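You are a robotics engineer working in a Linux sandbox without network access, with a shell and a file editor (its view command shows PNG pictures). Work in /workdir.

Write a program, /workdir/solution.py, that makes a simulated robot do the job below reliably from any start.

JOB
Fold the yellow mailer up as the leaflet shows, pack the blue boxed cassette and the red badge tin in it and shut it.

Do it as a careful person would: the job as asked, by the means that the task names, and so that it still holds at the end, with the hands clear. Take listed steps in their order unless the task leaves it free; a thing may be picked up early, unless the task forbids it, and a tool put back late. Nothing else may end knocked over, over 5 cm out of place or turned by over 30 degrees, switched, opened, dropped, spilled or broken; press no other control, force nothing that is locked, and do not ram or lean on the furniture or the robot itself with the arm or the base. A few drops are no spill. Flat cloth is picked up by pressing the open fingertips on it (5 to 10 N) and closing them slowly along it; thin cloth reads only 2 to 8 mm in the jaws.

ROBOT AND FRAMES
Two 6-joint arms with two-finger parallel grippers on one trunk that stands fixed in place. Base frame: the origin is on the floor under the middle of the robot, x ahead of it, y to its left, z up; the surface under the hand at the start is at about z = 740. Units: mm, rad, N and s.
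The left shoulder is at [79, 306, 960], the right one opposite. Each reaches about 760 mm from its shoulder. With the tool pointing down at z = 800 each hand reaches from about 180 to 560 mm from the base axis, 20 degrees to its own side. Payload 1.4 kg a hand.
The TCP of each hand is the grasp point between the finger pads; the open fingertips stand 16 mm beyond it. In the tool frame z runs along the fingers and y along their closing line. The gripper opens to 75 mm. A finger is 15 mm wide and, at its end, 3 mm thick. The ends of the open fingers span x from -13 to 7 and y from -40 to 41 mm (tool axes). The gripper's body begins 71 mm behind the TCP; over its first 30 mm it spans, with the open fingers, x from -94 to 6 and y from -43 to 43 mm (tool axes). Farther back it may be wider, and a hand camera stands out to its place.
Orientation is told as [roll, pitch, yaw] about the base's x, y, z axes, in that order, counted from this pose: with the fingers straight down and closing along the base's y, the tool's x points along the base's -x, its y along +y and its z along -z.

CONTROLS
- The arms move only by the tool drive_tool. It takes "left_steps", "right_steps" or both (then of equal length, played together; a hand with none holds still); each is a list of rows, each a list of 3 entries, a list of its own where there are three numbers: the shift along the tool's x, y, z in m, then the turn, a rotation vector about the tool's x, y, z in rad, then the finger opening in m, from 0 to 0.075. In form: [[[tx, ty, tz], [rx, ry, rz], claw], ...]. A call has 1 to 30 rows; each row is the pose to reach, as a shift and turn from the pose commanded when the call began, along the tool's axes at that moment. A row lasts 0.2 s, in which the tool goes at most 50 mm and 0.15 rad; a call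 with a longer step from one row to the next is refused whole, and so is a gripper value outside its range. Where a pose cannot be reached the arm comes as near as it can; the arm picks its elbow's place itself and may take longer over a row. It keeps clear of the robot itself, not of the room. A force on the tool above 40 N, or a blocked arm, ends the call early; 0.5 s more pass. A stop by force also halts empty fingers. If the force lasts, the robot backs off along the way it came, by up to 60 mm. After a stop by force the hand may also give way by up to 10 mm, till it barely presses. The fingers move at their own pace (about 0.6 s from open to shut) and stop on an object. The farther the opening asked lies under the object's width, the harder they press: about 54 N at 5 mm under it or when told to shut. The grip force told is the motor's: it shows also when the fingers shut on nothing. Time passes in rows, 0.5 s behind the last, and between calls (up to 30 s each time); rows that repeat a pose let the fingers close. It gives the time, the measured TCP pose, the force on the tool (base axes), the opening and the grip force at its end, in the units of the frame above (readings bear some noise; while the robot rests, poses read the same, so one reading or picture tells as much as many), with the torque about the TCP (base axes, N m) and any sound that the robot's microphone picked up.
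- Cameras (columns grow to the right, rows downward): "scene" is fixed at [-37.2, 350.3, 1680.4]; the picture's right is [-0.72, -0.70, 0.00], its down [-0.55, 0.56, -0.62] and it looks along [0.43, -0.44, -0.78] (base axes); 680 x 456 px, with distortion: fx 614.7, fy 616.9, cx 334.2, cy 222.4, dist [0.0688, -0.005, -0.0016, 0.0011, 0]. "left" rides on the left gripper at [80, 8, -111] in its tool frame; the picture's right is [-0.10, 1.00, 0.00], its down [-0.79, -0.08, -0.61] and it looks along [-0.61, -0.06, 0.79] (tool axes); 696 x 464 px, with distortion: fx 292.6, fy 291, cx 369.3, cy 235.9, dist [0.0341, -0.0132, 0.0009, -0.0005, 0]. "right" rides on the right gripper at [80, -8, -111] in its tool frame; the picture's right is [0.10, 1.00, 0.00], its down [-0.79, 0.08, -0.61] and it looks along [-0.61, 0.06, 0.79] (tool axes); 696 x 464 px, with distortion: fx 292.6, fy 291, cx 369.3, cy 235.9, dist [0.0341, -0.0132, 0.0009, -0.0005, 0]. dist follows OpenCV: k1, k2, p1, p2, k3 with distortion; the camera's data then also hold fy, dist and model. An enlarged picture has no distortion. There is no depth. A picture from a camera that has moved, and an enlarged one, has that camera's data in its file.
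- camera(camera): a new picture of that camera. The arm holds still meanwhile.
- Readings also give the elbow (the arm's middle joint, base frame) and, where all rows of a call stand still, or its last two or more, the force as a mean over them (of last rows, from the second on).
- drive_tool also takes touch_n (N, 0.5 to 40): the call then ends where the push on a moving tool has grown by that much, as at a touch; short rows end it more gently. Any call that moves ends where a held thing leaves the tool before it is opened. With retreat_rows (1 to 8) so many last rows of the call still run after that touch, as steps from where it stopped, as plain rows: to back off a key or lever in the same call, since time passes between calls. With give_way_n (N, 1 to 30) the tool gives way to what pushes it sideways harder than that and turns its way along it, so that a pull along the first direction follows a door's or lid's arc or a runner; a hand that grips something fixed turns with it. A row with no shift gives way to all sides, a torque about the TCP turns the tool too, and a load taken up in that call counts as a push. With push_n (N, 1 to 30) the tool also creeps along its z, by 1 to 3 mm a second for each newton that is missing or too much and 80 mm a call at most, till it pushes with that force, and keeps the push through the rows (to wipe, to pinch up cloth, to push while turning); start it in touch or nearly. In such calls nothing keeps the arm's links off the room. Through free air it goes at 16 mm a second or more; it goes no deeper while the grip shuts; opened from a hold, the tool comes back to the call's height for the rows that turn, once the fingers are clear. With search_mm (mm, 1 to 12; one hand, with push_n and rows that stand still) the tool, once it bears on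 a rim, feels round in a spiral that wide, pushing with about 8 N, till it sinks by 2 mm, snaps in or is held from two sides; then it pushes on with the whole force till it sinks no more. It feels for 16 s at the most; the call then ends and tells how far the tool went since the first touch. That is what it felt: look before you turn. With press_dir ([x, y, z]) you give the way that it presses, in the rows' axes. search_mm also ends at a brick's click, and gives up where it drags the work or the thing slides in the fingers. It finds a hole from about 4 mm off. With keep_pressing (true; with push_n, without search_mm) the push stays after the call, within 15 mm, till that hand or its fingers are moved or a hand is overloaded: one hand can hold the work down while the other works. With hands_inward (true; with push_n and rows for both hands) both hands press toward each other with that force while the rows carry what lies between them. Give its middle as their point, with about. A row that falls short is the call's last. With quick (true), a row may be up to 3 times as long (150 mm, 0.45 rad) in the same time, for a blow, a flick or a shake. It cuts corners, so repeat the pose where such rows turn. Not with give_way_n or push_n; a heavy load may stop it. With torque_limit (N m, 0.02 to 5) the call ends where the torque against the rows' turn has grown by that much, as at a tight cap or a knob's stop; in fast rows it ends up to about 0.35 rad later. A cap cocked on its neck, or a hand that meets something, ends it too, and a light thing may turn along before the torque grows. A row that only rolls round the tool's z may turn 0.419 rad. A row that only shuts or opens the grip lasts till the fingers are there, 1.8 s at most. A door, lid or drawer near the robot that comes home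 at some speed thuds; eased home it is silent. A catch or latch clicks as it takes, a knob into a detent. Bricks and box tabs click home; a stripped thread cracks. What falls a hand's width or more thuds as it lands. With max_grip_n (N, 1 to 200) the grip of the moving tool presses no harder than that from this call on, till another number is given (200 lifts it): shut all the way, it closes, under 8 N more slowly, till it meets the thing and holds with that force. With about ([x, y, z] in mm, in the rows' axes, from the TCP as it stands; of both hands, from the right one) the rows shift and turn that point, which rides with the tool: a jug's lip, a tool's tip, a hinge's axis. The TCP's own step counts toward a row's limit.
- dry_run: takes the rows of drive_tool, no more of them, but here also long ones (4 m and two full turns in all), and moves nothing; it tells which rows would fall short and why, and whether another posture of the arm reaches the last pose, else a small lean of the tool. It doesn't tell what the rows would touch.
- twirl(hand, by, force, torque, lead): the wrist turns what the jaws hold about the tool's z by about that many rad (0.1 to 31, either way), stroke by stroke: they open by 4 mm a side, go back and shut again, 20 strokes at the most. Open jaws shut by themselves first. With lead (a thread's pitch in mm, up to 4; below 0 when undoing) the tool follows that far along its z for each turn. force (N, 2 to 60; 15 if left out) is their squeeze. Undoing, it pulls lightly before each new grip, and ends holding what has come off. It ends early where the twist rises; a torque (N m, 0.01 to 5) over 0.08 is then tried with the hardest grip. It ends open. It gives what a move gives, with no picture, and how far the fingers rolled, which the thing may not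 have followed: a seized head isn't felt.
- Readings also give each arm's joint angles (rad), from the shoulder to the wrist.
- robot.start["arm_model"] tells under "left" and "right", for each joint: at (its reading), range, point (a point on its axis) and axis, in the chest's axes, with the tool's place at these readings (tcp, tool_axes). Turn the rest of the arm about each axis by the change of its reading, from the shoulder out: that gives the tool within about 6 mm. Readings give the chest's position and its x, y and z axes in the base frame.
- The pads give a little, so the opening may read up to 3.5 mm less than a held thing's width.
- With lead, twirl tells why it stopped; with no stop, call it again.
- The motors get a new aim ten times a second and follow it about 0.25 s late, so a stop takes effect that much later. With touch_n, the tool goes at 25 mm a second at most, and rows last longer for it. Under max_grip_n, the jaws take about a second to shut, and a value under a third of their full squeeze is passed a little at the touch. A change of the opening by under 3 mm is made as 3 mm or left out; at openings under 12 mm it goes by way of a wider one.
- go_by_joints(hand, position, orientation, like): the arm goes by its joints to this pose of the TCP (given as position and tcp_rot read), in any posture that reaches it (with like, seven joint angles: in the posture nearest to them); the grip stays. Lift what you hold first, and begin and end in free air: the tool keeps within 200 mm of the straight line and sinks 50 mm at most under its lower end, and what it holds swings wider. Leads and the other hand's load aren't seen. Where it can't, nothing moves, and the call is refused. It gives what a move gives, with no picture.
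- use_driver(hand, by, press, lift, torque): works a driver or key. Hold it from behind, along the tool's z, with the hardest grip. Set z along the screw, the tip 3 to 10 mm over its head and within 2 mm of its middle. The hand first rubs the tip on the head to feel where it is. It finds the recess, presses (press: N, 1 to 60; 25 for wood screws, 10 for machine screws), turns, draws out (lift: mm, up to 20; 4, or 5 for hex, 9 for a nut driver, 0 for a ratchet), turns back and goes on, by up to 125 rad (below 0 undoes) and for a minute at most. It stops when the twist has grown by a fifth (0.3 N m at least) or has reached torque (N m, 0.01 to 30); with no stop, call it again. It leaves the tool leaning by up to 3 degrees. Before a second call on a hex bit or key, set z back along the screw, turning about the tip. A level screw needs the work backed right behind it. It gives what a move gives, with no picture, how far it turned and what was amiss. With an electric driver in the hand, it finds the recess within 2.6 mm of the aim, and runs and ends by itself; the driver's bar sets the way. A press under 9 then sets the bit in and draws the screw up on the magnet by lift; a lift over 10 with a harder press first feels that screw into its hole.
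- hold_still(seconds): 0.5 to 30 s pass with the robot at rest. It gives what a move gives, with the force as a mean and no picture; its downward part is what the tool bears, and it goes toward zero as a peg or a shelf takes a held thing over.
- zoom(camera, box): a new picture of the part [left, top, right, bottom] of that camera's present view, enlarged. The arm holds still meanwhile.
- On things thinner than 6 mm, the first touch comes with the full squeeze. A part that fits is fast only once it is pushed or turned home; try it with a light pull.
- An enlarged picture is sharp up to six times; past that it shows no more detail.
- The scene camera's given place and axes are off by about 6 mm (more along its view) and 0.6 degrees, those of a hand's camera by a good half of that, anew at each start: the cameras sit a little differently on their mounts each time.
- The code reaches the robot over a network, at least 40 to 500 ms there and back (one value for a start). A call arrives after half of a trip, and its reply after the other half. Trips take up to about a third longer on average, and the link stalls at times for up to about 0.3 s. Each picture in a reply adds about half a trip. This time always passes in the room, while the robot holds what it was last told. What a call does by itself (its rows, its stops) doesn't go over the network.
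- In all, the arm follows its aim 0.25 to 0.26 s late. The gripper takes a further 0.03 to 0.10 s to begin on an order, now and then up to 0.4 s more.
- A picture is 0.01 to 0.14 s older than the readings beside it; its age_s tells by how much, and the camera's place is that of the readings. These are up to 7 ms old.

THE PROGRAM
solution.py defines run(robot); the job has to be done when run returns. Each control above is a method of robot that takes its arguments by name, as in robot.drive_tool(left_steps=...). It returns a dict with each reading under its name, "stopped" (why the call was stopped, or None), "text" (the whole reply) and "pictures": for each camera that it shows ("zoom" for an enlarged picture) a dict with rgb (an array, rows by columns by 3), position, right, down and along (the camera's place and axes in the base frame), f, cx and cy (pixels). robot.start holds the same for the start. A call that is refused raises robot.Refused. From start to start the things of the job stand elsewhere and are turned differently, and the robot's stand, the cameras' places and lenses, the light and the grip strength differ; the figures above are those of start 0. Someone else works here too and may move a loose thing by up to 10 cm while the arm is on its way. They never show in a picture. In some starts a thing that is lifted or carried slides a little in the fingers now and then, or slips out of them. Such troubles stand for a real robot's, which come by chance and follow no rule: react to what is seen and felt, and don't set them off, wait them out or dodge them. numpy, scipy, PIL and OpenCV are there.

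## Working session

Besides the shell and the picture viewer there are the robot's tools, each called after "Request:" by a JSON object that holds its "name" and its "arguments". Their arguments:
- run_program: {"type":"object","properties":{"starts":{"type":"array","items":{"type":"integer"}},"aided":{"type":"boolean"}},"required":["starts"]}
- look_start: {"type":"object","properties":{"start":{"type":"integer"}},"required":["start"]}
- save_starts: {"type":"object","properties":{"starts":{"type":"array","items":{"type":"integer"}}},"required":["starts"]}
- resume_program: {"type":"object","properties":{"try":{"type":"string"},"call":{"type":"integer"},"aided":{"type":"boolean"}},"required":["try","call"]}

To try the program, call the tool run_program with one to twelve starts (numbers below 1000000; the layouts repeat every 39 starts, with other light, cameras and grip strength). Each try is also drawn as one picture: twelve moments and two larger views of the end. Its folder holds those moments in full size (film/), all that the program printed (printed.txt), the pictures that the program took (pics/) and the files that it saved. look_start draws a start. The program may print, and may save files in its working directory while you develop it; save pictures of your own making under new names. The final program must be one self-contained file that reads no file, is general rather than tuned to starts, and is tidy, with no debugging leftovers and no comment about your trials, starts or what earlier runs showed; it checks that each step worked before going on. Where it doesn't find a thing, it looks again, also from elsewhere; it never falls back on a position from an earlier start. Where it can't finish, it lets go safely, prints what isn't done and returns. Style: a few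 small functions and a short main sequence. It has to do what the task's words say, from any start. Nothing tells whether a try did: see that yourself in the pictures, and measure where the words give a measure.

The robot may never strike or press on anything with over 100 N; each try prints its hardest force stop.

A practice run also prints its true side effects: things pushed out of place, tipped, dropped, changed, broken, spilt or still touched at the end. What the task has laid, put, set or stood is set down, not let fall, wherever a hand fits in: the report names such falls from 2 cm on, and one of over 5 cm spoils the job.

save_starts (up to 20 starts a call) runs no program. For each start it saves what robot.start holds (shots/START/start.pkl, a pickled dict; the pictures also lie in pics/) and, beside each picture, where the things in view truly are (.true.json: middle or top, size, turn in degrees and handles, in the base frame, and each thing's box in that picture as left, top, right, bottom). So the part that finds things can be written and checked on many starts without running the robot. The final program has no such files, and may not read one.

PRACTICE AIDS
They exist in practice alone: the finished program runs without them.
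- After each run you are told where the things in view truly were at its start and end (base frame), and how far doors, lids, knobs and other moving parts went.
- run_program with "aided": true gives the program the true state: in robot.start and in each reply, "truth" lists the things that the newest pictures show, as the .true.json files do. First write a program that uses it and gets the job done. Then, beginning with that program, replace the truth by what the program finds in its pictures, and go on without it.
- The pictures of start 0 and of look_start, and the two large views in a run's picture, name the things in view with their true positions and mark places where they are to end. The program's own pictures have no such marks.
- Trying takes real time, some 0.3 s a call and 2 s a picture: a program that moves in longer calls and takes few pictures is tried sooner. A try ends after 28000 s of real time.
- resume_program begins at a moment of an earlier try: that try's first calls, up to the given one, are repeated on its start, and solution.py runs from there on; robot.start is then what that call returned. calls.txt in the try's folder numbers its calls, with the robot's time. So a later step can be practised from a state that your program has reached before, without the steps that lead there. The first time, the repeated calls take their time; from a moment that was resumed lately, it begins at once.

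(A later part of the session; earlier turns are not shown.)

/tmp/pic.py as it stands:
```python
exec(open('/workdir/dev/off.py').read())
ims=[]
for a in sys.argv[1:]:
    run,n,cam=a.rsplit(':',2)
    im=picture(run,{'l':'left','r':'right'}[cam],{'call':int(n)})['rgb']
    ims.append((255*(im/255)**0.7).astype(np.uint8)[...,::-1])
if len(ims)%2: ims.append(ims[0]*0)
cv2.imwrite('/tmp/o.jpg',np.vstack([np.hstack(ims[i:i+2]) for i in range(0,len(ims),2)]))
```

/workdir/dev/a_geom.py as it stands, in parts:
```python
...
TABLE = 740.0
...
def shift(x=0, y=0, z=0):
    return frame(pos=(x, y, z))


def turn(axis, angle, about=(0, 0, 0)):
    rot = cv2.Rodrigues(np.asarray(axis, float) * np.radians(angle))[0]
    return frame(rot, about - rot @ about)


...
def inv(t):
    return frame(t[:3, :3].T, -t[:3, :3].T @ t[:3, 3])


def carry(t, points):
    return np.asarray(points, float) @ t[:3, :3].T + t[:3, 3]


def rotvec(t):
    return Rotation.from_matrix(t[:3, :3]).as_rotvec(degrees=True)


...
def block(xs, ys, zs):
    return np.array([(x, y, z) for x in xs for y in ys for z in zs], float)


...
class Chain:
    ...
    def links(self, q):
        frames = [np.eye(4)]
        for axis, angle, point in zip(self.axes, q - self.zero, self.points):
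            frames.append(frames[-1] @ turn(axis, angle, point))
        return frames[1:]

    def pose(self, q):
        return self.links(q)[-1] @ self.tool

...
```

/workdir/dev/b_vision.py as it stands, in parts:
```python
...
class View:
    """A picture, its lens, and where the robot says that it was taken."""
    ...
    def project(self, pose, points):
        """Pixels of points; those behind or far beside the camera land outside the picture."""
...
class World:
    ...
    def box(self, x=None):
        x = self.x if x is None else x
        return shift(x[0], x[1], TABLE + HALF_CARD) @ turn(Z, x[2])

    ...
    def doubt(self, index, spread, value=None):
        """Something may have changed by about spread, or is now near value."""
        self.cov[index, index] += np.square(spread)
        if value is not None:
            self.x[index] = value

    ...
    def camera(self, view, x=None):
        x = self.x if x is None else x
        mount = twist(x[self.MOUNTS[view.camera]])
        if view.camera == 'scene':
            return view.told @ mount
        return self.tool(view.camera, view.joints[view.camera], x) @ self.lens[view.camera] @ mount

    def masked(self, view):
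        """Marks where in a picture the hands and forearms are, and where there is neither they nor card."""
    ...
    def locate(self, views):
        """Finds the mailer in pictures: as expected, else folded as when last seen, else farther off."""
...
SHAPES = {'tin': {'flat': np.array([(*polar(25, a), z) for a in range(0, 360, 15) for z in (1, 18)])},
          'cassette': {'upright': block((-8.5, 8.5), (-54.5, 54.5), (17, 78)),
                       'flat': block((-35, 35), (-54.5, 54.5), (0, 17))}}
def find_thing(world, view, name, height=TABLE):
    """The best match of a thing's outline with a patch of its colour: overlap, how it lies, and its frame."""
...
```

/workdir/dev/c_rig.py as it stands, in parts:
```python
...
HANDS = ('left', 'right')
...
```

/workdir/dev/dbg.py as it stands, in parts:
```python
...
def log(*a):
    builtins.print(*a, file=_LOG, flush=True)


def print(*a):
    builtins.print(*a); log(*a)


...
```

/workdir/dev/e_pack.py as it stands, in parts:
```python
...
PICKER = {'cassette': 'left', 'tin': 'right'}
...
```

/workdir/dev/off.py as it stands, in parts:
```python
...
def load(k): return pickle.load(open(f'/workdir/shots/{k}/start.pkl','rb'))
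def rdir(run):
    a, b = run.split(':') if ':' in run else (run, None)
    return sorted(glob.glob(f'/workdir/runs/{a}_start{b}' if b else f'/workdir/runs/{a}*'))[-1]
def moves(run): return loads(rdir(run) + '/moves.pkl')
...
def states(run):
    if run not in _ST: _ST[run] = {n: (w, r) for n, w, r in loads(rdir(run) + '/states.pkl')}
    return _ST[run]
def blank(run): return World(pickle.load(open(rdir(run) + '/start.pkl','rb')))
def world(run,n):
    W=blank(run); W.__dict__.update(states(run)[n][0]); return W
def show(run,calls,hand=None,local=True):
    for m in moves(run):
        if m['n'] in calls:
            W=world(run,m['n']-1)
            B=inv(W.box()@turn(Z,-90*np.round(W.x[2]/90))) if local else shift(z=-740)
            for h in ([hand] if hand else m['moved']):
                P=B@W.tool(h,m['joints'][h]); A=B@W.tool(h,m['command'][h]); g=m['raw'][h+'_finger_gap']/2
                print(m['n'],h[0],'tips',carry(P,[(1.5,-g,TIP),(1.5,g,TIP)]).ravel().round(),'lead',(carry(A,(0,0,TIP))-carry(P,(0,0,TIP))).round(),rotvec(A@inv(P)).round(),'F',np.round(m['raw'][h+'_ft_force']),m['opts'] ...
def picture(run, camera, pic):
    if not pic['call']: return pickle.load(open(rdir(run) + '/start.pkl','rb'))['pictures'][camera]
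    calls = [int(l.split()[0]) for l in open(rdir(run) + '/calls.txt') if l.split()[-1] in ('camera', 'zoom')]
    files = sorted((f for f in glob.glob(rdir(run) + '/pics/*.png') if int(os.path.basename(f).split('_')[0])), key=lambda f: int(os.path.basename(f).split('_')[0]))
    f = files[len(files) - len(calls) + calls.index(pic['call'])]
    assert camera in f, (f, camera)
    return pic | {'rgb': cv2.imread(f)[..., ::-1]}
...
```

```bash
cd /workdir && ./lg 069:44 "STEP rolling the right" 170 | head -14; ./lg 069:51 "STEP rolling the left" 190 | head -20; for d in runs/064_start* runs/069_start*; do echo -n "${d:5} "; sed -n '/STEP rolling the right/,$p' $d/log.txt | grep -E "nipped|over r|ironed r" | head -3 | sed -E 's/\[ +/[/g; s/ +/ /g; s/([0-9])\.([] ])/\1\2/g' | awk '{o=$2; if($2=="nipped") o=o" z"$7; else if ($2=="over") o=o" y"$6" z"$7; for(i=1;i<=NF;i++) if($i ~ /^(front|back|topR)=/) o=o" "$i; printf "%s | ",o}'; echo; done
```

```text
[345] STEP rolling the right wall t=595.6
[362] nipped l tips [6 77 4 6 80 5] lead [-13 1 -11] F [-3 2 18] gap 2.8 front=93 back=93 feL=87 beL=87
[363] look r [84] 0s box [402 -89 -94] err [-5 7 0] front 93/93 back 93/93
[371] over r tips [-10 -73 77 -10 -73 77] lead [-2 4 1] F [-0 -6 4] gap 0.0 front=88 outR=90 topR=1 innR=24 outL=12
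 [372] row 23 (right hand): FORCE 45 N | 
[373] ironed r tips [-12 -72 1 -12 -72 1] lead [0 0 0] F [-2 -7 9] gap 0.0 front=87 outR=59 topR=1 innR=24
[378] over r tips [-13 -69 80 -13 -69 80] lead [0 0 -2] F [-1 -2 3] gap 0.0 front=87 outR=86 topR=1 innR=24
 [380] row 7 (right hand): FORCE 42 N | 
[381] ironed r tips [-15 -61 1 -15 -61 1] lead [0 0 0] F [-2 -7 6] gap 0.0 front=86 back=88 outR=56 topR=1 innR=24 feL=101
[386] over r tips [-13 -69 79 -13 -69 79] lead [1 0 -1] F [-0 -2 2] gap 0.0 front=86 back=87 outR=78 topR=1 innR=24 feL=102
 [388] row 15 (right hand): FORCE 42 N | 
[389] ironed r tips [-15 -58 1 -15 -58 1] lead [0 0 0] F [-2 -6 8] gap 0.0 front=85 back=87 outR=54 topR=1 innR=24 feL=103
[394] raised r tips [1 -73 52 0 -48 79] lead [-3 -4 -6] F [-1 -1 -1] gap 37.8 front=85 back=86 outR=90 topR=6 innR=32 feL=105 beL=95
[396] bent r tips [2 -68 33 1 -43 62] lead [-4 -10 -14] F [-1 0 7] gap 38.2 front=85 back=86 outR=88 topR=72 innR=45 feL=105 beL=95
[415] STEP rolling the left wall t=756.0
[420] look l [84] 0s box [406 -44 -93] err [-8 2 0]
[428] look lr [88] 0s box [380 -58 -91] err [-7 2 1]
[434] look l [87] 0s box [382 -57 -91] err [-7 1 1]
[439] over l tips [-14 70 80 -14 70 80] lead [2 -1 -2] F [-2 6 6] gap 0.0 outL=90 topL=10
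[442] ironed l tips [-12 36 46 -12 36 46] lead [-0 18 22] F [-1 16 30] gap 0.0 feL=95 beL=95 outL=91 topL=99 innL=26
[447] raised l tips [2 52 73 1 79 46] lead [-4 -1 0] F [-1 4 -3] gap 38.6 outL=90 topL=58 innL=26
[449] bent l tips [1 52 50 1 80 22] lead [-3 -0 -3] F [2 2 6] gap 39.4 outL=89 topL=92
 [452] | left hand out of reach, approached as far as the arm can: row 14 (row 14: the arm would meet the other arm; short by 3.0 mm and 0.052 rad)
 [453] row 6 (left hand): the held thing left the tool | left hand out of reach, approached as far as the arm can: row 5 (row 5: the arm would meet the other arm; short by 4.0 mm and 0.035 r
 [454] | left hand out of reach, approached as far as the arm can: row 1 (row 1: the arm would meet the other arm; short by 4.0 mm and 0.0 rad)
[455] squeezed l tips [-1 60 7 -1 83 6] lead [0 0 0] F [1 0 1] gap 23.0 outL=89 topL=72 innL=102
[455] PROBLEM the inner wall does not come down roll_side:1206 < roll_left:1278 t=841.3
 [457] | left hand out of reach, approached as far as the arm can: row 1 (row 1: the arm would meet the other arm; short by 12.0 mm and 0.017 rad)
[464] look lr [86] 0s box [393 -52 -94] err [-5 2 -0] outL 52/52 topL 59/56 innL 57/59
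[469] look l [88] 0s box [391 -51 -94] err [-8 1 1]
[477] over l tips [-15 70 79 -15 70 79] lead [3 -1 -1] F [-4 2 3] gap 0.0 
[480] ironed l tips [-10 37 49 -10 37 49] lead [-2 17 19] F [-1 15 30] gap 0.0 feL=153 beL=154 outL=68 topL=38 innL=79
[485] raised l tips [3 54 74 3 80 47] lead [-5 -3 -1] F [0 7 -2] gap 37.8 feL=91 outL=90 topL=52
[487] bent l tips [0 54 48 0 82 21] lead [-3 -2 -2] F [-2 6 10] gap 38.2 outL=90 topL=76 innL=65
064_start11 nipped z4 front=91 back=92 | over y-67 z84 topR=6 | ironed front=88 topR=99 | 
064_start16 nipped z7 front=93 back=93 | over y-70 z80 front=88 back=89 topR=9 | ironed front=89 back=89 topR=99 | 
064_start18 nipped z6 front=92 back=93 | over y-66 z81 front=86 topR=15 | ironed front=86 topR=97 | 
064_start2 nipped z10 front=85 back=92 | over y-71 z78 topR=5 | ironed topR=83 | 
064_start39 nipped z5 front=92 back=92 | over y-70 z81 front=88 topR=9 | ironed front=89 topR=99 | 
064_start40 nipped z8 front=93 back=93 | over y-70 z78 front=87 topR=6 | ironed front=87 topR=99 | 
064_start42 nipped z4 front=92 back=92 | over y-71 z79 front=87 topR=10 | ironed front=88 topR=99 | 
064_start43 nipped z7 front=93 back=90 | over y-68 z85 front=87 topR=6 | ironed front=87 topR=98 | 
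064_start49 nipped z5 front=93 back=93 | over y-66 z86 front=88 topR=10 | ironed front=88 topR=98 | 
064_start53 nipped z7 front=93 back=93 | over y-72 z78 front=87 back=87 topR=9 | ironed front=87 back=87 topR=98 | 
064_start58 nipped z8 front=93 back=93 | over y-69 z80 front=88 back=88 topR=5 | ironed front=88 back=88 topR=98 | 
064_start7 nipped z5 front=92 back=92 | over y-69 z84 front=87 topR=5 | ironed front=87 topR=98 | 
069_start41 nipped z11 front=88 back=82 | over y-67 z86 topR=4 | ironed front=85 topR=70 | 
069_start44 nipped z4 front=93 back=93 | over y-73 z77 front=88 topR=1 | ironed front=87 topR=1 | 
069_start45 nipped z7 front=93 back=93 | over y-71 z77 front=88 topR=9 | ironed front=88 topR=98 | 
069_start46 nipped z7 front=93 back=93 | over y-67 z85 front=87 topR=4 | ironed front=87 topR=98 | 
069_start47 nipped z8 front=93 back=93 | over y-71 z77 front=87 back=87 topR=8 | ironed front=87 back=87 topR=98 | 
069_start48 nipped z5 front=92 back=92 | over y-70 z84 front=87 back=84 topR=5 | ironed front=86 back=86 topR=98 | 
069_start50 nipped z5 front=93 back=93 | over y-76 z73 front=87 back=88 topR=5 | ironed front=87 back=88 topR=98 | 
069_start51 nipped z5 front=93 back=93 | over y-68 z85 front=88 topR=9 | ironed front=88 back=88 topR=99 | 
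069_start52 nipped z7 front=93 back=93 | over y-68 z83 front=88 back=87 topR=3 | ironed front=88 back=87 topR=98 | 
069_start54 nipped z5 front=93 back=90 | over y-70 z79 front=88 topR=3 | ironed front=88 topR=98 | 
069_start56 nipped z6 front=93 back=93 | over y-70 z80 front=88 back=88 topR=10 | ironed front=88 back=88 topR=98 | 
069_start78 nipped z7 front=93 back=83 | over y-71 z78 front=88 topR=13 | ironed topR=89 | 
```

```bash
cd /workdir && cat dev/a_geom.py | sed -n 1,225p | grep -n -A48 "^class Chain" ; sed -n '/^def hand_hulls/,/^$/p' dev/a_geom.py; grep -h "meet the other" runs/06[0-9]_start*/log.txt | wc -l;  grep -l "meet the other" runs/06[0-9]_start*/log.txt; cat > /tmp/dd.py <<'E'
exec(open('/workdir/dev/off.py').read())
import re
def pts(W,h,q):
    ch=W.chains[h]; J=[carry(t,p) for t,p in zip(ch.links(q),ch.points)]+[ch.pose(q)[:3,3]]
    return np.array(J)
for d in sorted(glob.glob('/workdir/runs/069_start*')):
    run='069:'+d.split('start')[1]
    L=open(d+'/log.txt').read()
    ms=re.findall(r'\[(\d+)\] squeezed l tips \[ *-?\d\.',L)
    if not ms: continue
    W=blank(run); n=int(ms[0])
    best=[]
    for m in moves(run):
        if n-5<=m['n']<n:
            a,b=(pts(W,h,m['joints'][h]) for h in HANDS)
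            best.append((np.linalg.norm(a[3:]-b[3:],axis=1).round(),m['n']))
    print(run,min(best,key=lambda b:b[0][2]))
E
python3 /tmp/dd.py
```

```text
192:class Chain:
193-    """One arm's kinematics; angles in degrees."""
194-
195-    def __init__(self, model, chest):
196-        self.zero = np.degrees(model['at'])[JOINTS]
197-        self.limits = np.degrees(model['range'])[JOINTS].T
198-        self.points = np.array(model['point'])[JOINTS] + chest
199-        self.axes = np.array([unit(model['axis'][j]) for j in JOINTS])
200-        rot = Rotation.from_matrix(np.transpose(model['tool_axes'])).as_matrix()
201-        self.tool = frame(rot, np.add(model['tcp'], chest))
202-
203-    def links(self, q):
204-        frames = [np.eye(4)]
205-        for axis, angle, point in zip(self.axes, q - self.zero, self.points):
206-            frames.append(frames[-1] @ turn(axis, angle, point))
207-        return frames[1:]
208-
209-    def pose(self, q):
210-        return self.links(q)[-1] @ self.tool
211-
212-    def solve(self, goal, q):
213-        """Joint angles that reach a pose, sought from q on, and by how much they miss it."""
214-        for _ in range(40):
215-            links = self.links(q)
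216-            now = links[-1] @ self.tool
217-            error = np.r_[(goal[:3, 3] - now[:3, 3]) / 4, rotvec(goal @ inv(now))]
218-            if abs(error).max() < 0.005:
219-                break
220-            axes = np.array([t[:3, :3] @ a for t, a in zip(links, self.axes)])
221-            arms = now[:3, 3] - np.array([carry(t, p) for t, p in zip(links, self.points)])
222-            jac = np.hstack([np.radians(np.cross(axes, arms)) / 4, axes]).T
223-            step = np.linalg.solve(jac.T @ jac + 1e-3 * np.eye(6), jac.T @ error)
224-            q = np.clip(q + step * min(1, 25 / abs(step).max()), *self.limits)
225-        return q, abs(error).max()
def hand_hulls(gap):
    """Convex pieces of a hand in its tool frame: two fingers, the body, the wrist, the camera."""
    finger = np.array([(7, 0, 16), (7, 3, 16), (-4, 0, 16), (-4, 3, 16), (7, 0, -71), (7, 25, -71),
                       (7, 25, -58), (-78, 0, -58), (-78, 25, -58), (-95, 0, -71), (-95, 25, -71)], float)
    return [(finger + (0, gap / 2, 0)) * (1, s, 1) for s in (1, -1)] + [
        block((-95, 7), (-45, 45), (-101, -61)), block((-76, -12), (-32, 32), (-260, -101)),
        block((62, 102), (-24, 24), (-135, -95)), block((-12, 70), (-12, 12), (-135, -112))]

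8
runs/063_start13/log.txt
runs/069_start51/log.txt
069:44 (array([182., 107., 144., 132.]), 459)
069:45 (array([193., 120., 157., 151.]), 455)
069:46 (array([185., 108., 148., 141.]), 423)
069:47 (array([190., 119., 155., 141.]), 441)
069:48 (array([190., 112., 156., 155.]), 467)
069:50 (array([185., 110., 153., 153.]), 387)
069:51 (array([195., 109., 148., 131.]), 452)
069:52 (array([174.,  99., 138., 136.]), 454)
069:54 (array([190., 115., 154., 146.]), 519)
069:56 (array([193., 117., 158., 150.]), 479)
069:78 (array([194., 138., 168., 158.]), 466)
```

```bash
cd /workdir && cat > /tmp/ft.py <<'E'
exec(open('/workdir/dev/off.py').read())
ims=[]
for a in sys.argv[1:]:
    run,n,name,h=a.rsplit(':',3); n=int(n); h=float(h); hand=PICKER[name]
    w,r=states(run)[n-1]; W=world(run,n-1)
    p=copy.deepcopy(pickle.load(open(rdir(run)+'/start.pkl','rb'))['pictures'][hand]); p['call']=n
    v=W.masked(View(hand,picture(run,hand,p),r['joints'],r['gaps']))
    o,post,pl=find_thing(W,v,name,TABLE+h)
    im=(255*(v.rgb/255)**0.7).astype(np.uint8)[...,::-1].copy()
    cs,_=cv2.findContours(v.coloured[name].astype(np.uint8),cv2.RETR_LIST,cv2.CHAIN_APPROX_SIMPLE); cv2.drawContours(im,cs,-1,(0,255,0),1)
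    if pl is not None:
        cv2.polylines(im,[cv2.convexHull(v.project(W.camera(v),carry(pl,SHAPES[name][post])).astype(np.int32))],True,(0,0,255),1)
        print(a,round(o,2),post,pl[:2,3].round(1),rotvec(pl)[2].round(1))
    ims.append(im)
if len(ims)%2: ims.append(ims[0]*0)
cv2.imwrite('/tmp/o.jpg',np.vstack([np.hstack(ims[i:i+2]) for i in range(0,len(ims),2)]))
E
python3 /tmp/ft.py 069:50:438:cassette:2.8 069:50:423:cassette:0 069:48:528:cassette:0 069:48:532:cassette:0
```

```text
069:50:438:cassette:2.8 0.92 flat [398.3   6.6] 0.9
069:50:423:cassette:0 0.9 upright [484.1 337.8] -0.1
069:48:528:cassette:0 0.91 flat [397.9 315.9] 12.4
069:48:532:cassette:0 0.93 flat [398.5 306.2] 11.9
```

View /tmp/o.jpg

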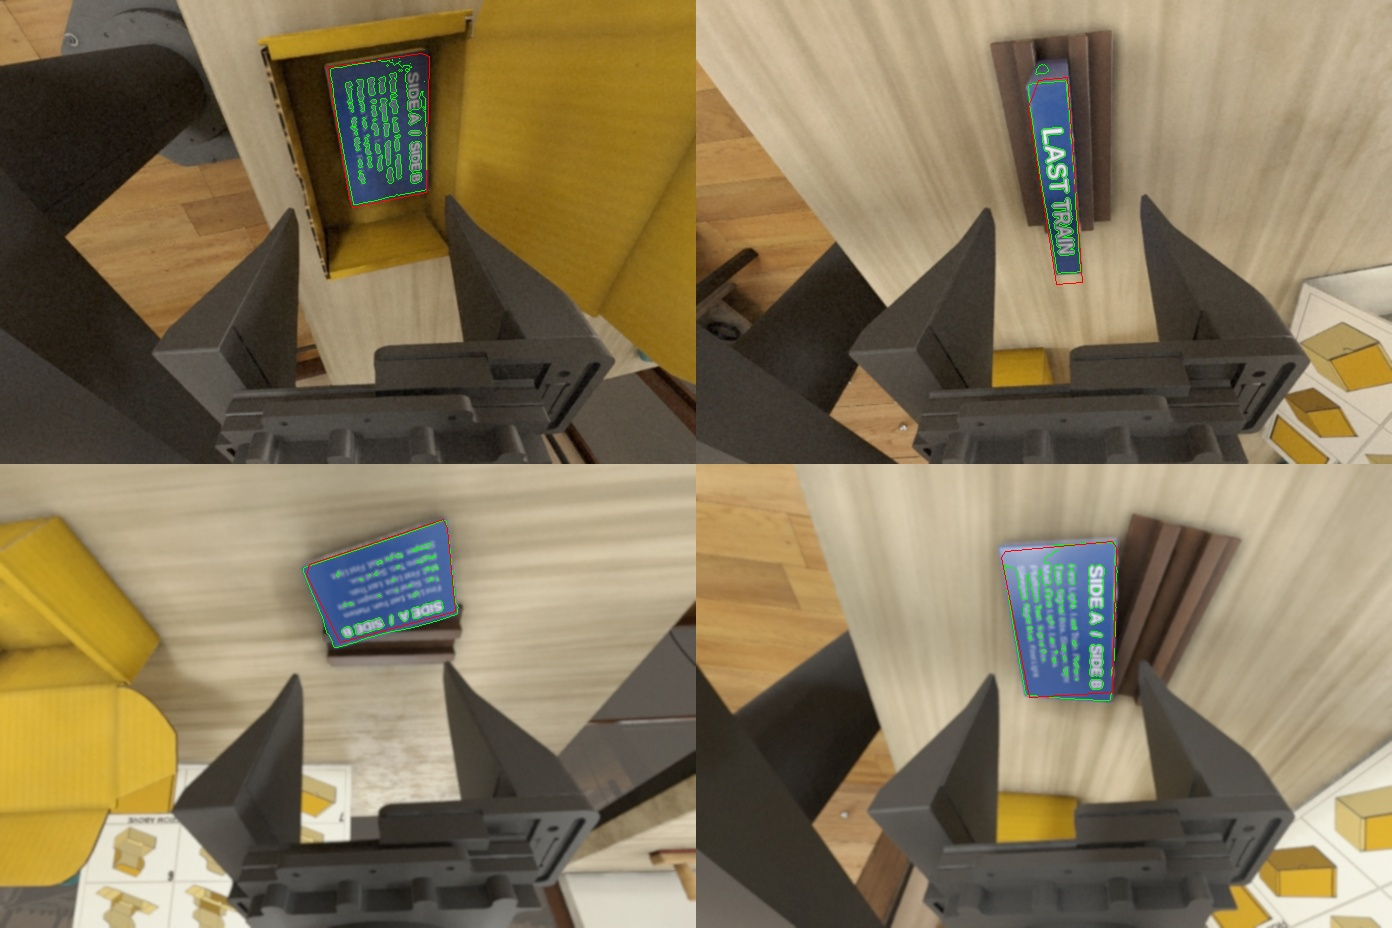

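```bash
cd /workdir && ./lg 069:78 "STEP packing the cassette" 200 | head -14; cat > /tmp/ft2.py <<'E'
exec(open('/workdir/dev/off.py').read())
import re
SHAPES['cassette']['flat']=block((-35,35),(-54.5,54.5),(16,17))
num=lambda s:[float(x) for x in re.findall(r'-?\d+\.?\d*',s)]
for d in sorted(glob.glob('/workdir/runs/06[49]_start*')):
    run=d[-20:].split('/')[-1].replace('_start',':'); L=open(d+'/log.txt').read().split('\n'); out=run
    for name,h in (('cassette',2.8),('tin',19.8)):
        i=[k for k,l in enumerate(L) if 'packed? '+name in l and 'flat' in l]
        if not i: continue
        l=L[i[0]]; n=int(num(l)[0]); hand=PICKER[name]
        k=next(m for m in L[i[0]:] if ' look ' in m); b=num(k.split('box')[1])[:6]
        w,r=states(run)[n-1]; W=world(run,n-1)
        p=copy.deepcopy(pickle.load(open(rdir(run)+'/start.pkl','rb'))['pictures'][hand]); p['call']=n
        v=W.masked(View(hand,picture(run,hand,p),r['joints'],r['gaps']))
        W.doubt(np.arange(3),(5,5,2)); ok=W.locate([v])
        o,post,pl=find_thing(W,v,name,TABLE+h)
        t=num(l.split('flat')[1])[3:5]
        if len(b)<6 or pl is None: continue
        tb=np.array(b[:3])-b[3:6]
        tr=carry(inv(shift(*tb[:2])@turn(Z,tb[2]+90)),(*t,0))[:2]; es=carry(inv(W.box()@turn(Z,90)),pl[:3,3])[:2]
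        out+=f' | {name[0]} {W.shares} {o:.2f} {post[0]} true {tr.round()} err {(es-tr).round()}'
    sk=[num(l.split(' ',3)[3].split('(',1)[1])[:2] for l in L if re.match(r'\[\d+\] (seek|closer) ',l) and 'None' not in l]; kinds=[l.split()[1]+l.split()[2][0] for l in L if re.match(r'\[\d+\] (seek|closer) ',l) and 'None' not in l]
    print(out,[(kinds[k][-1],round(float(np.linalg.norm(np.subtract(sk[k],sk[k-1]))))) for k in range(len(sk)) if kinds[k].startswith('closer')][:4])
E
python3 /tmp/ft2.py | sed -E 's/\[ +/[/g; s/ +/ /g; s/([0-9])\.([] ])/\1\2/g'
```

```text
[499] STEP packing the cassette t=885.6
[502] seek cassette 0.94 upright (([456.5, 192.4]), ([-1.9])) ([447.0, 196.0, 783.0], -91.0, 90)
[506] closer cassette 0.85 (([452.1, 183.8]), ([-2.6])) ([447.0, 196.0, 783.0], -91.0, 90)
[510] grasped l tips [60 223 52 76 222 52] lead [-1 -1 -1] F [4 -0 1] gap 16.8 topR=85 ('blu', [446.0, 196.0, 783.0], -91.0, 90) ('red', [374.0, -486.0, 749.0], -153.0, 0)
[515] stood l tips [12 2 43 28 2 51] lead [3 -2 5] F [-2 -0 8] gap 16.8 topR=85 innR=95 ('blu', [408.0, -27.0, 778.0], -88.0, 114) ('red', [374.0, -486.0, 749.0], -153.0, 0)
[520] packed? cassette 0.96 flat (([400.1, -34.3]), ([4.7])) ([397.0, -28.0, 751.0], -84.0, 180)
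[523] look l [91] 0s box [388 -41 -89] err [5 -3 -1]
[523] STEP packing the tin t=925.6
[526] seek tin 0.91 flat (([372.8, -489.3]), ([0])) ([374.0, -486.0, 749.0], -153.0, 0)
[531] closer tin 0.9 (([372 , -484.8]), ([0])) ([374.0, -486.0, 749.0], -153.0, 0)
[534] grasped r tips [-7 -458 4 -44 -427 4] lead [2 1 -2] F [-5 2 3] gap 48.5 topR=85 innR=95 ('blu', [397.0, -28.0, 751.0], -84.0, 180) ('red', [373.0, -486.0, 749.0], -153.0, 0)
[540] stood r tips [27 -0 23 -22 -0 23] lead [1 0 6] F [-3 -4 7] gap 48.5 topR=85 innR=95 ('blu', [397.0, -28.0, 751.0], -84.0, 180) ('red', [393.0, -42.0, 769.0], -112.0, 0)
[545] packed? tin 0.94 flat (([392 , -41.4]), ([0])) ([393.0, -42.0, 769.0], -112.0, 0)
[548] look r [85] 0s box [386 -41 -89] err [3 -3 -1]
064:11 | c [71, 4] 0.98 f true [10 2] err [1 -2] | t [51, 13] 0.95 f true [8 -4] err [-6 5] [('t', 2), ('c', 2), ('t', 8)]
064:16 | c [68, 11] 0.96 f true [14 -2] err [0 -3] | t [53, 16] 0.93 f true [8 -1] err [-4 2] [('t', 4), ('c', 1), ('t', 0)]
064:18 | c [67, 22] 0.97 f true [18 -0] err [-1 -1] | t [53, 3] 0.92 f true [10 -6] err [-9 6] [('t', 5), ('c', 2), ('t', 3)]
064:2 | c [62, 11] 0.98 f true [12 2] err [0 -3] | t [55, 15] 0.94 f true [8 -1] err [-5 4] [('t', 2), ('c', 2), ('t', 8)]
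064:39 | t [45, 9] 0.94 f true [10 -4] err [-4 7] [('t', 5), ('c', 3), ('t', 3)]
064:40 | c [66, 11] 0.98 f true [11 2] err [0 -2] | t [40, 18] 0.93 f true [3 -3] err [2 0] [('t', 3), ('c', 3), ('t', 3)]
064:42 | c [69, 7] 0.97 f true [12 -1] err [0 -2] | t [53, 17] 0.92 f true [8 -3] err [-6 7] [('t', 5), ('c', 4), ('t', 6)]
064:43 | c [74, 5] 0.97 f true [12 1] err [0 -3] | t [70, 9] 0.95 f true [12 -4] err [-1 5] [('t', 4), ('c', 3), ('t', 7)]
064:49 | c [73, 8] 0.90 f true [17 6] err [2 -4] | t [53, 8] 0.93 f true [10 -1] err [-6 3] [('t', 2), ('c', 4), ('t', 3)]
064:53 | c [68, 4] 0.98 f true [12 0] err [-0 -1] | t [60, 20] 0.93 f true [10 -6] err [-7 8] [('t', 4), ('c', 3), ('t', 3)]
064:58 | c [71, 10] 0.90 f true [16 2] err [-0 -3] | t [56, 21] 0.94 f true [12 -6] err [-8 10] [('t', 5), ('c', 4), ('t', 2)]
064:7 | c [64, 12] 0.82 f true [12 9] err [-1 -4] | t [48, 9] 0.95 f true [9 -7] err [-6 5] [('t', 2), ('c', 3), ('t', 4)]
069:41 [('t', 2)]
069:44 | c [69, 8] 0.98 f true [14 0] err [-1 -2] | t [43, 5] 0.92 f true [8 -4] err [-5 3] [('t', 4), ('c', 2), ('t', 3)]
069:45 | c [49, 12] 0.95 f true [6 14] err [8 -17] | t [0, 10] 0.76 f true [386 111] err [-375 -115] [('c', 2), ('t', 2)]
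069:46 | c [64, 11] 0.85 f true [13 6] err [1 -4] | t [42, 14] 0.94 f true [5 -4] err [-1 4] [('t', 2), ('c', 4), ('t', 2)]
069:47 | c [71, 10] 0.98 f true [11 -1] err [-0 -1] | t [51, 17] 0.94 f true [6 -5] err [-5 6] [('t', 5), ('c', 4), ('t', 4)]
069:48 [('t', 6), ('c', 3), ('c', 10), ('c', 6)]
069:50 | c [55, 9] 0.94 f true [13 11] err [-2 -7] | t [47, 6] 0.93 f true [7 -4] err [-3 4] [('t', 3), ('c', 7), ('t', 6)]
069:51 | c [64, 5] 0.94 f true [13 -1] err [-0 -2] | t [50, 6] 0.93 f true [7 -3] err [-6 1] [('t', 2), ('c', 3), ('t', 2)]
069:52 | c [70, 8] 0.98 f true [17 -1] err [-1 -2] | t [62, 12] 0.93 f true [5 -5] err [0 4] [('t', 3), ('c', 4), ('t', 6)]
069:54 | c [69, 4] 0.98 f true [14 -2] err [-0 -2] | t [55, 7] 0.94 f true [7 -4] err [-0 2] [('t', 2), ('c', 2), ('t', 3)]
069:56 | c [71, 6] 0.89 f true [12 1] err [0 -4] | t [54, 17] 0.91 f true [14 -5] err [-9 9] [('t', 5), ('c', 2), ('t', 3)]
069:78 | c [60, 6] 0.97 f true [14 10] err [-1 4] | t [44, 22] 0.94 f true [10 -4] err [-6 4] [('t', 4), ('c', 10), ('t', 5)]
```

```bash
cd /workdir && python3 - <<'E'
exec(open('/workdir/dev/off.py').read())
show('069:44',range(360,374),'left'); print(); show('069:44',range(364,374),'right')
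for n,c in ((363,'right'),):
    pass
E
python3 /tmp/pic.py 069:44:371:r 069:44:373:r 069:46:$(grep -m1 -oP '^\[\K\d+(?=\] over r)' runs/069_start46/log.txt):r 069:44:378:r
```

```text
360 l tips [ 6. 77.  4.  6. 80.  4.] lead [-13.   1. -11.] [-0.  3. -2.] F [-6.  6. 22.]  
361 l tips [ 6. 77.  4.  6. 80.  5.] lead [-13.   1. -11.] [-0.  3. -2.] F [-3.  2. 18.] 15 
364 l tips [-5. 78.  5. -5. 81.  5.] lead [-13.   1. -11.] [-1.  3. -2.] F [-2.  0. 18.]  
365 l tips [-5. 78.  5. -5. 81.  5.] lead [-13.   1. -11.] [-1.  3. -2.] F [-4.  1. 17.]  
366 l tips [-5. 78.  5. -5. 81.  5.] lead [-13.   1. -11.] [-1.  3. -2.] F [-3.  1. 18.]  
367 l tips [-5. 78.  5. -5. 81.  5.] lead [-13.   1. -11.] [-1.  3. -2.] F [-3.  0. 18.]  
368 l tips [-4. 79.  5. -4. 82.  5.] lead [-14.  -1. -11.] [-1.  3. -2.] F [-3.  2. 18.]  
369 l tips [-4. 78.  4. -5. 93.  5.] lead [-13.  -5. -11.] [-2.  3. -2.] F [-6.  6. 17.] 15 
370 l tips [-4. 78.  5. -5. 93.  5.] lead [-13.  -6. -12.] [-2.  2. -2.] F [-5.  5. 19.]  
372 l tips [ -0.  89.   6.  -1. 104.   7.] lead [-17. -17. -13.] [-5.  4. -2.] F [-2.  2.  5.] 22 stopped in row 23 (right hand): the force on the tool passed its limit at 45 N (the readings are from after the stop); the commanded pose is now the measured one

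364 r tips [ -18. -220.   85.  -18. -220.   85.] lead [5. 0. 3.] [ 1. -3.  1.] F [-1. -0.  2.]  
365 r tips [ -13. -219.   10.  -13. -219.   10.] lead [ 1. -1. -2.] [-1.  0. -0.] F [-3.  2.  3.]  
366 r tips [ -10. -220.    9.  -10. -220.    9.] lead [-1. -0. -2.] [-0.  0.  0.] F [-4.  4.  3.]  
367 r tips [ -10. -220.    9.  -10. -220.    9.] lead [-2. -0. -2.] [-0.  0.  0.] F [-0. -1.  2.]  
368 r tips [ -13. -106.   35.  -13. -106.   35.] lead [1. 4. 9.] [ 3. -0. -0.] F [-2. -3. -4.]  
369 r tips [ -13. -105.   38.  -13. -105.   38.] lead [0. 3. 6.] [ 2.  0. -0.] F [-1. -3. -2.] 15 
370 r tips [-10. -73.  77. -10. -73.  77.] lead [-2.  4.  1.] [1. 1. 0.] F [-0. -6.  4.]  
372 r tips [-12. -72.   1. -12. -72.   1.] lead [0. 0. 0.] [0. 0. 0.] F [-2. -7.  9.] 22 stopped in row 23 (right hand): the force on the tool passed its limit at 45 N (the readings are from after the stop); the commanded pose is now the measured one
```

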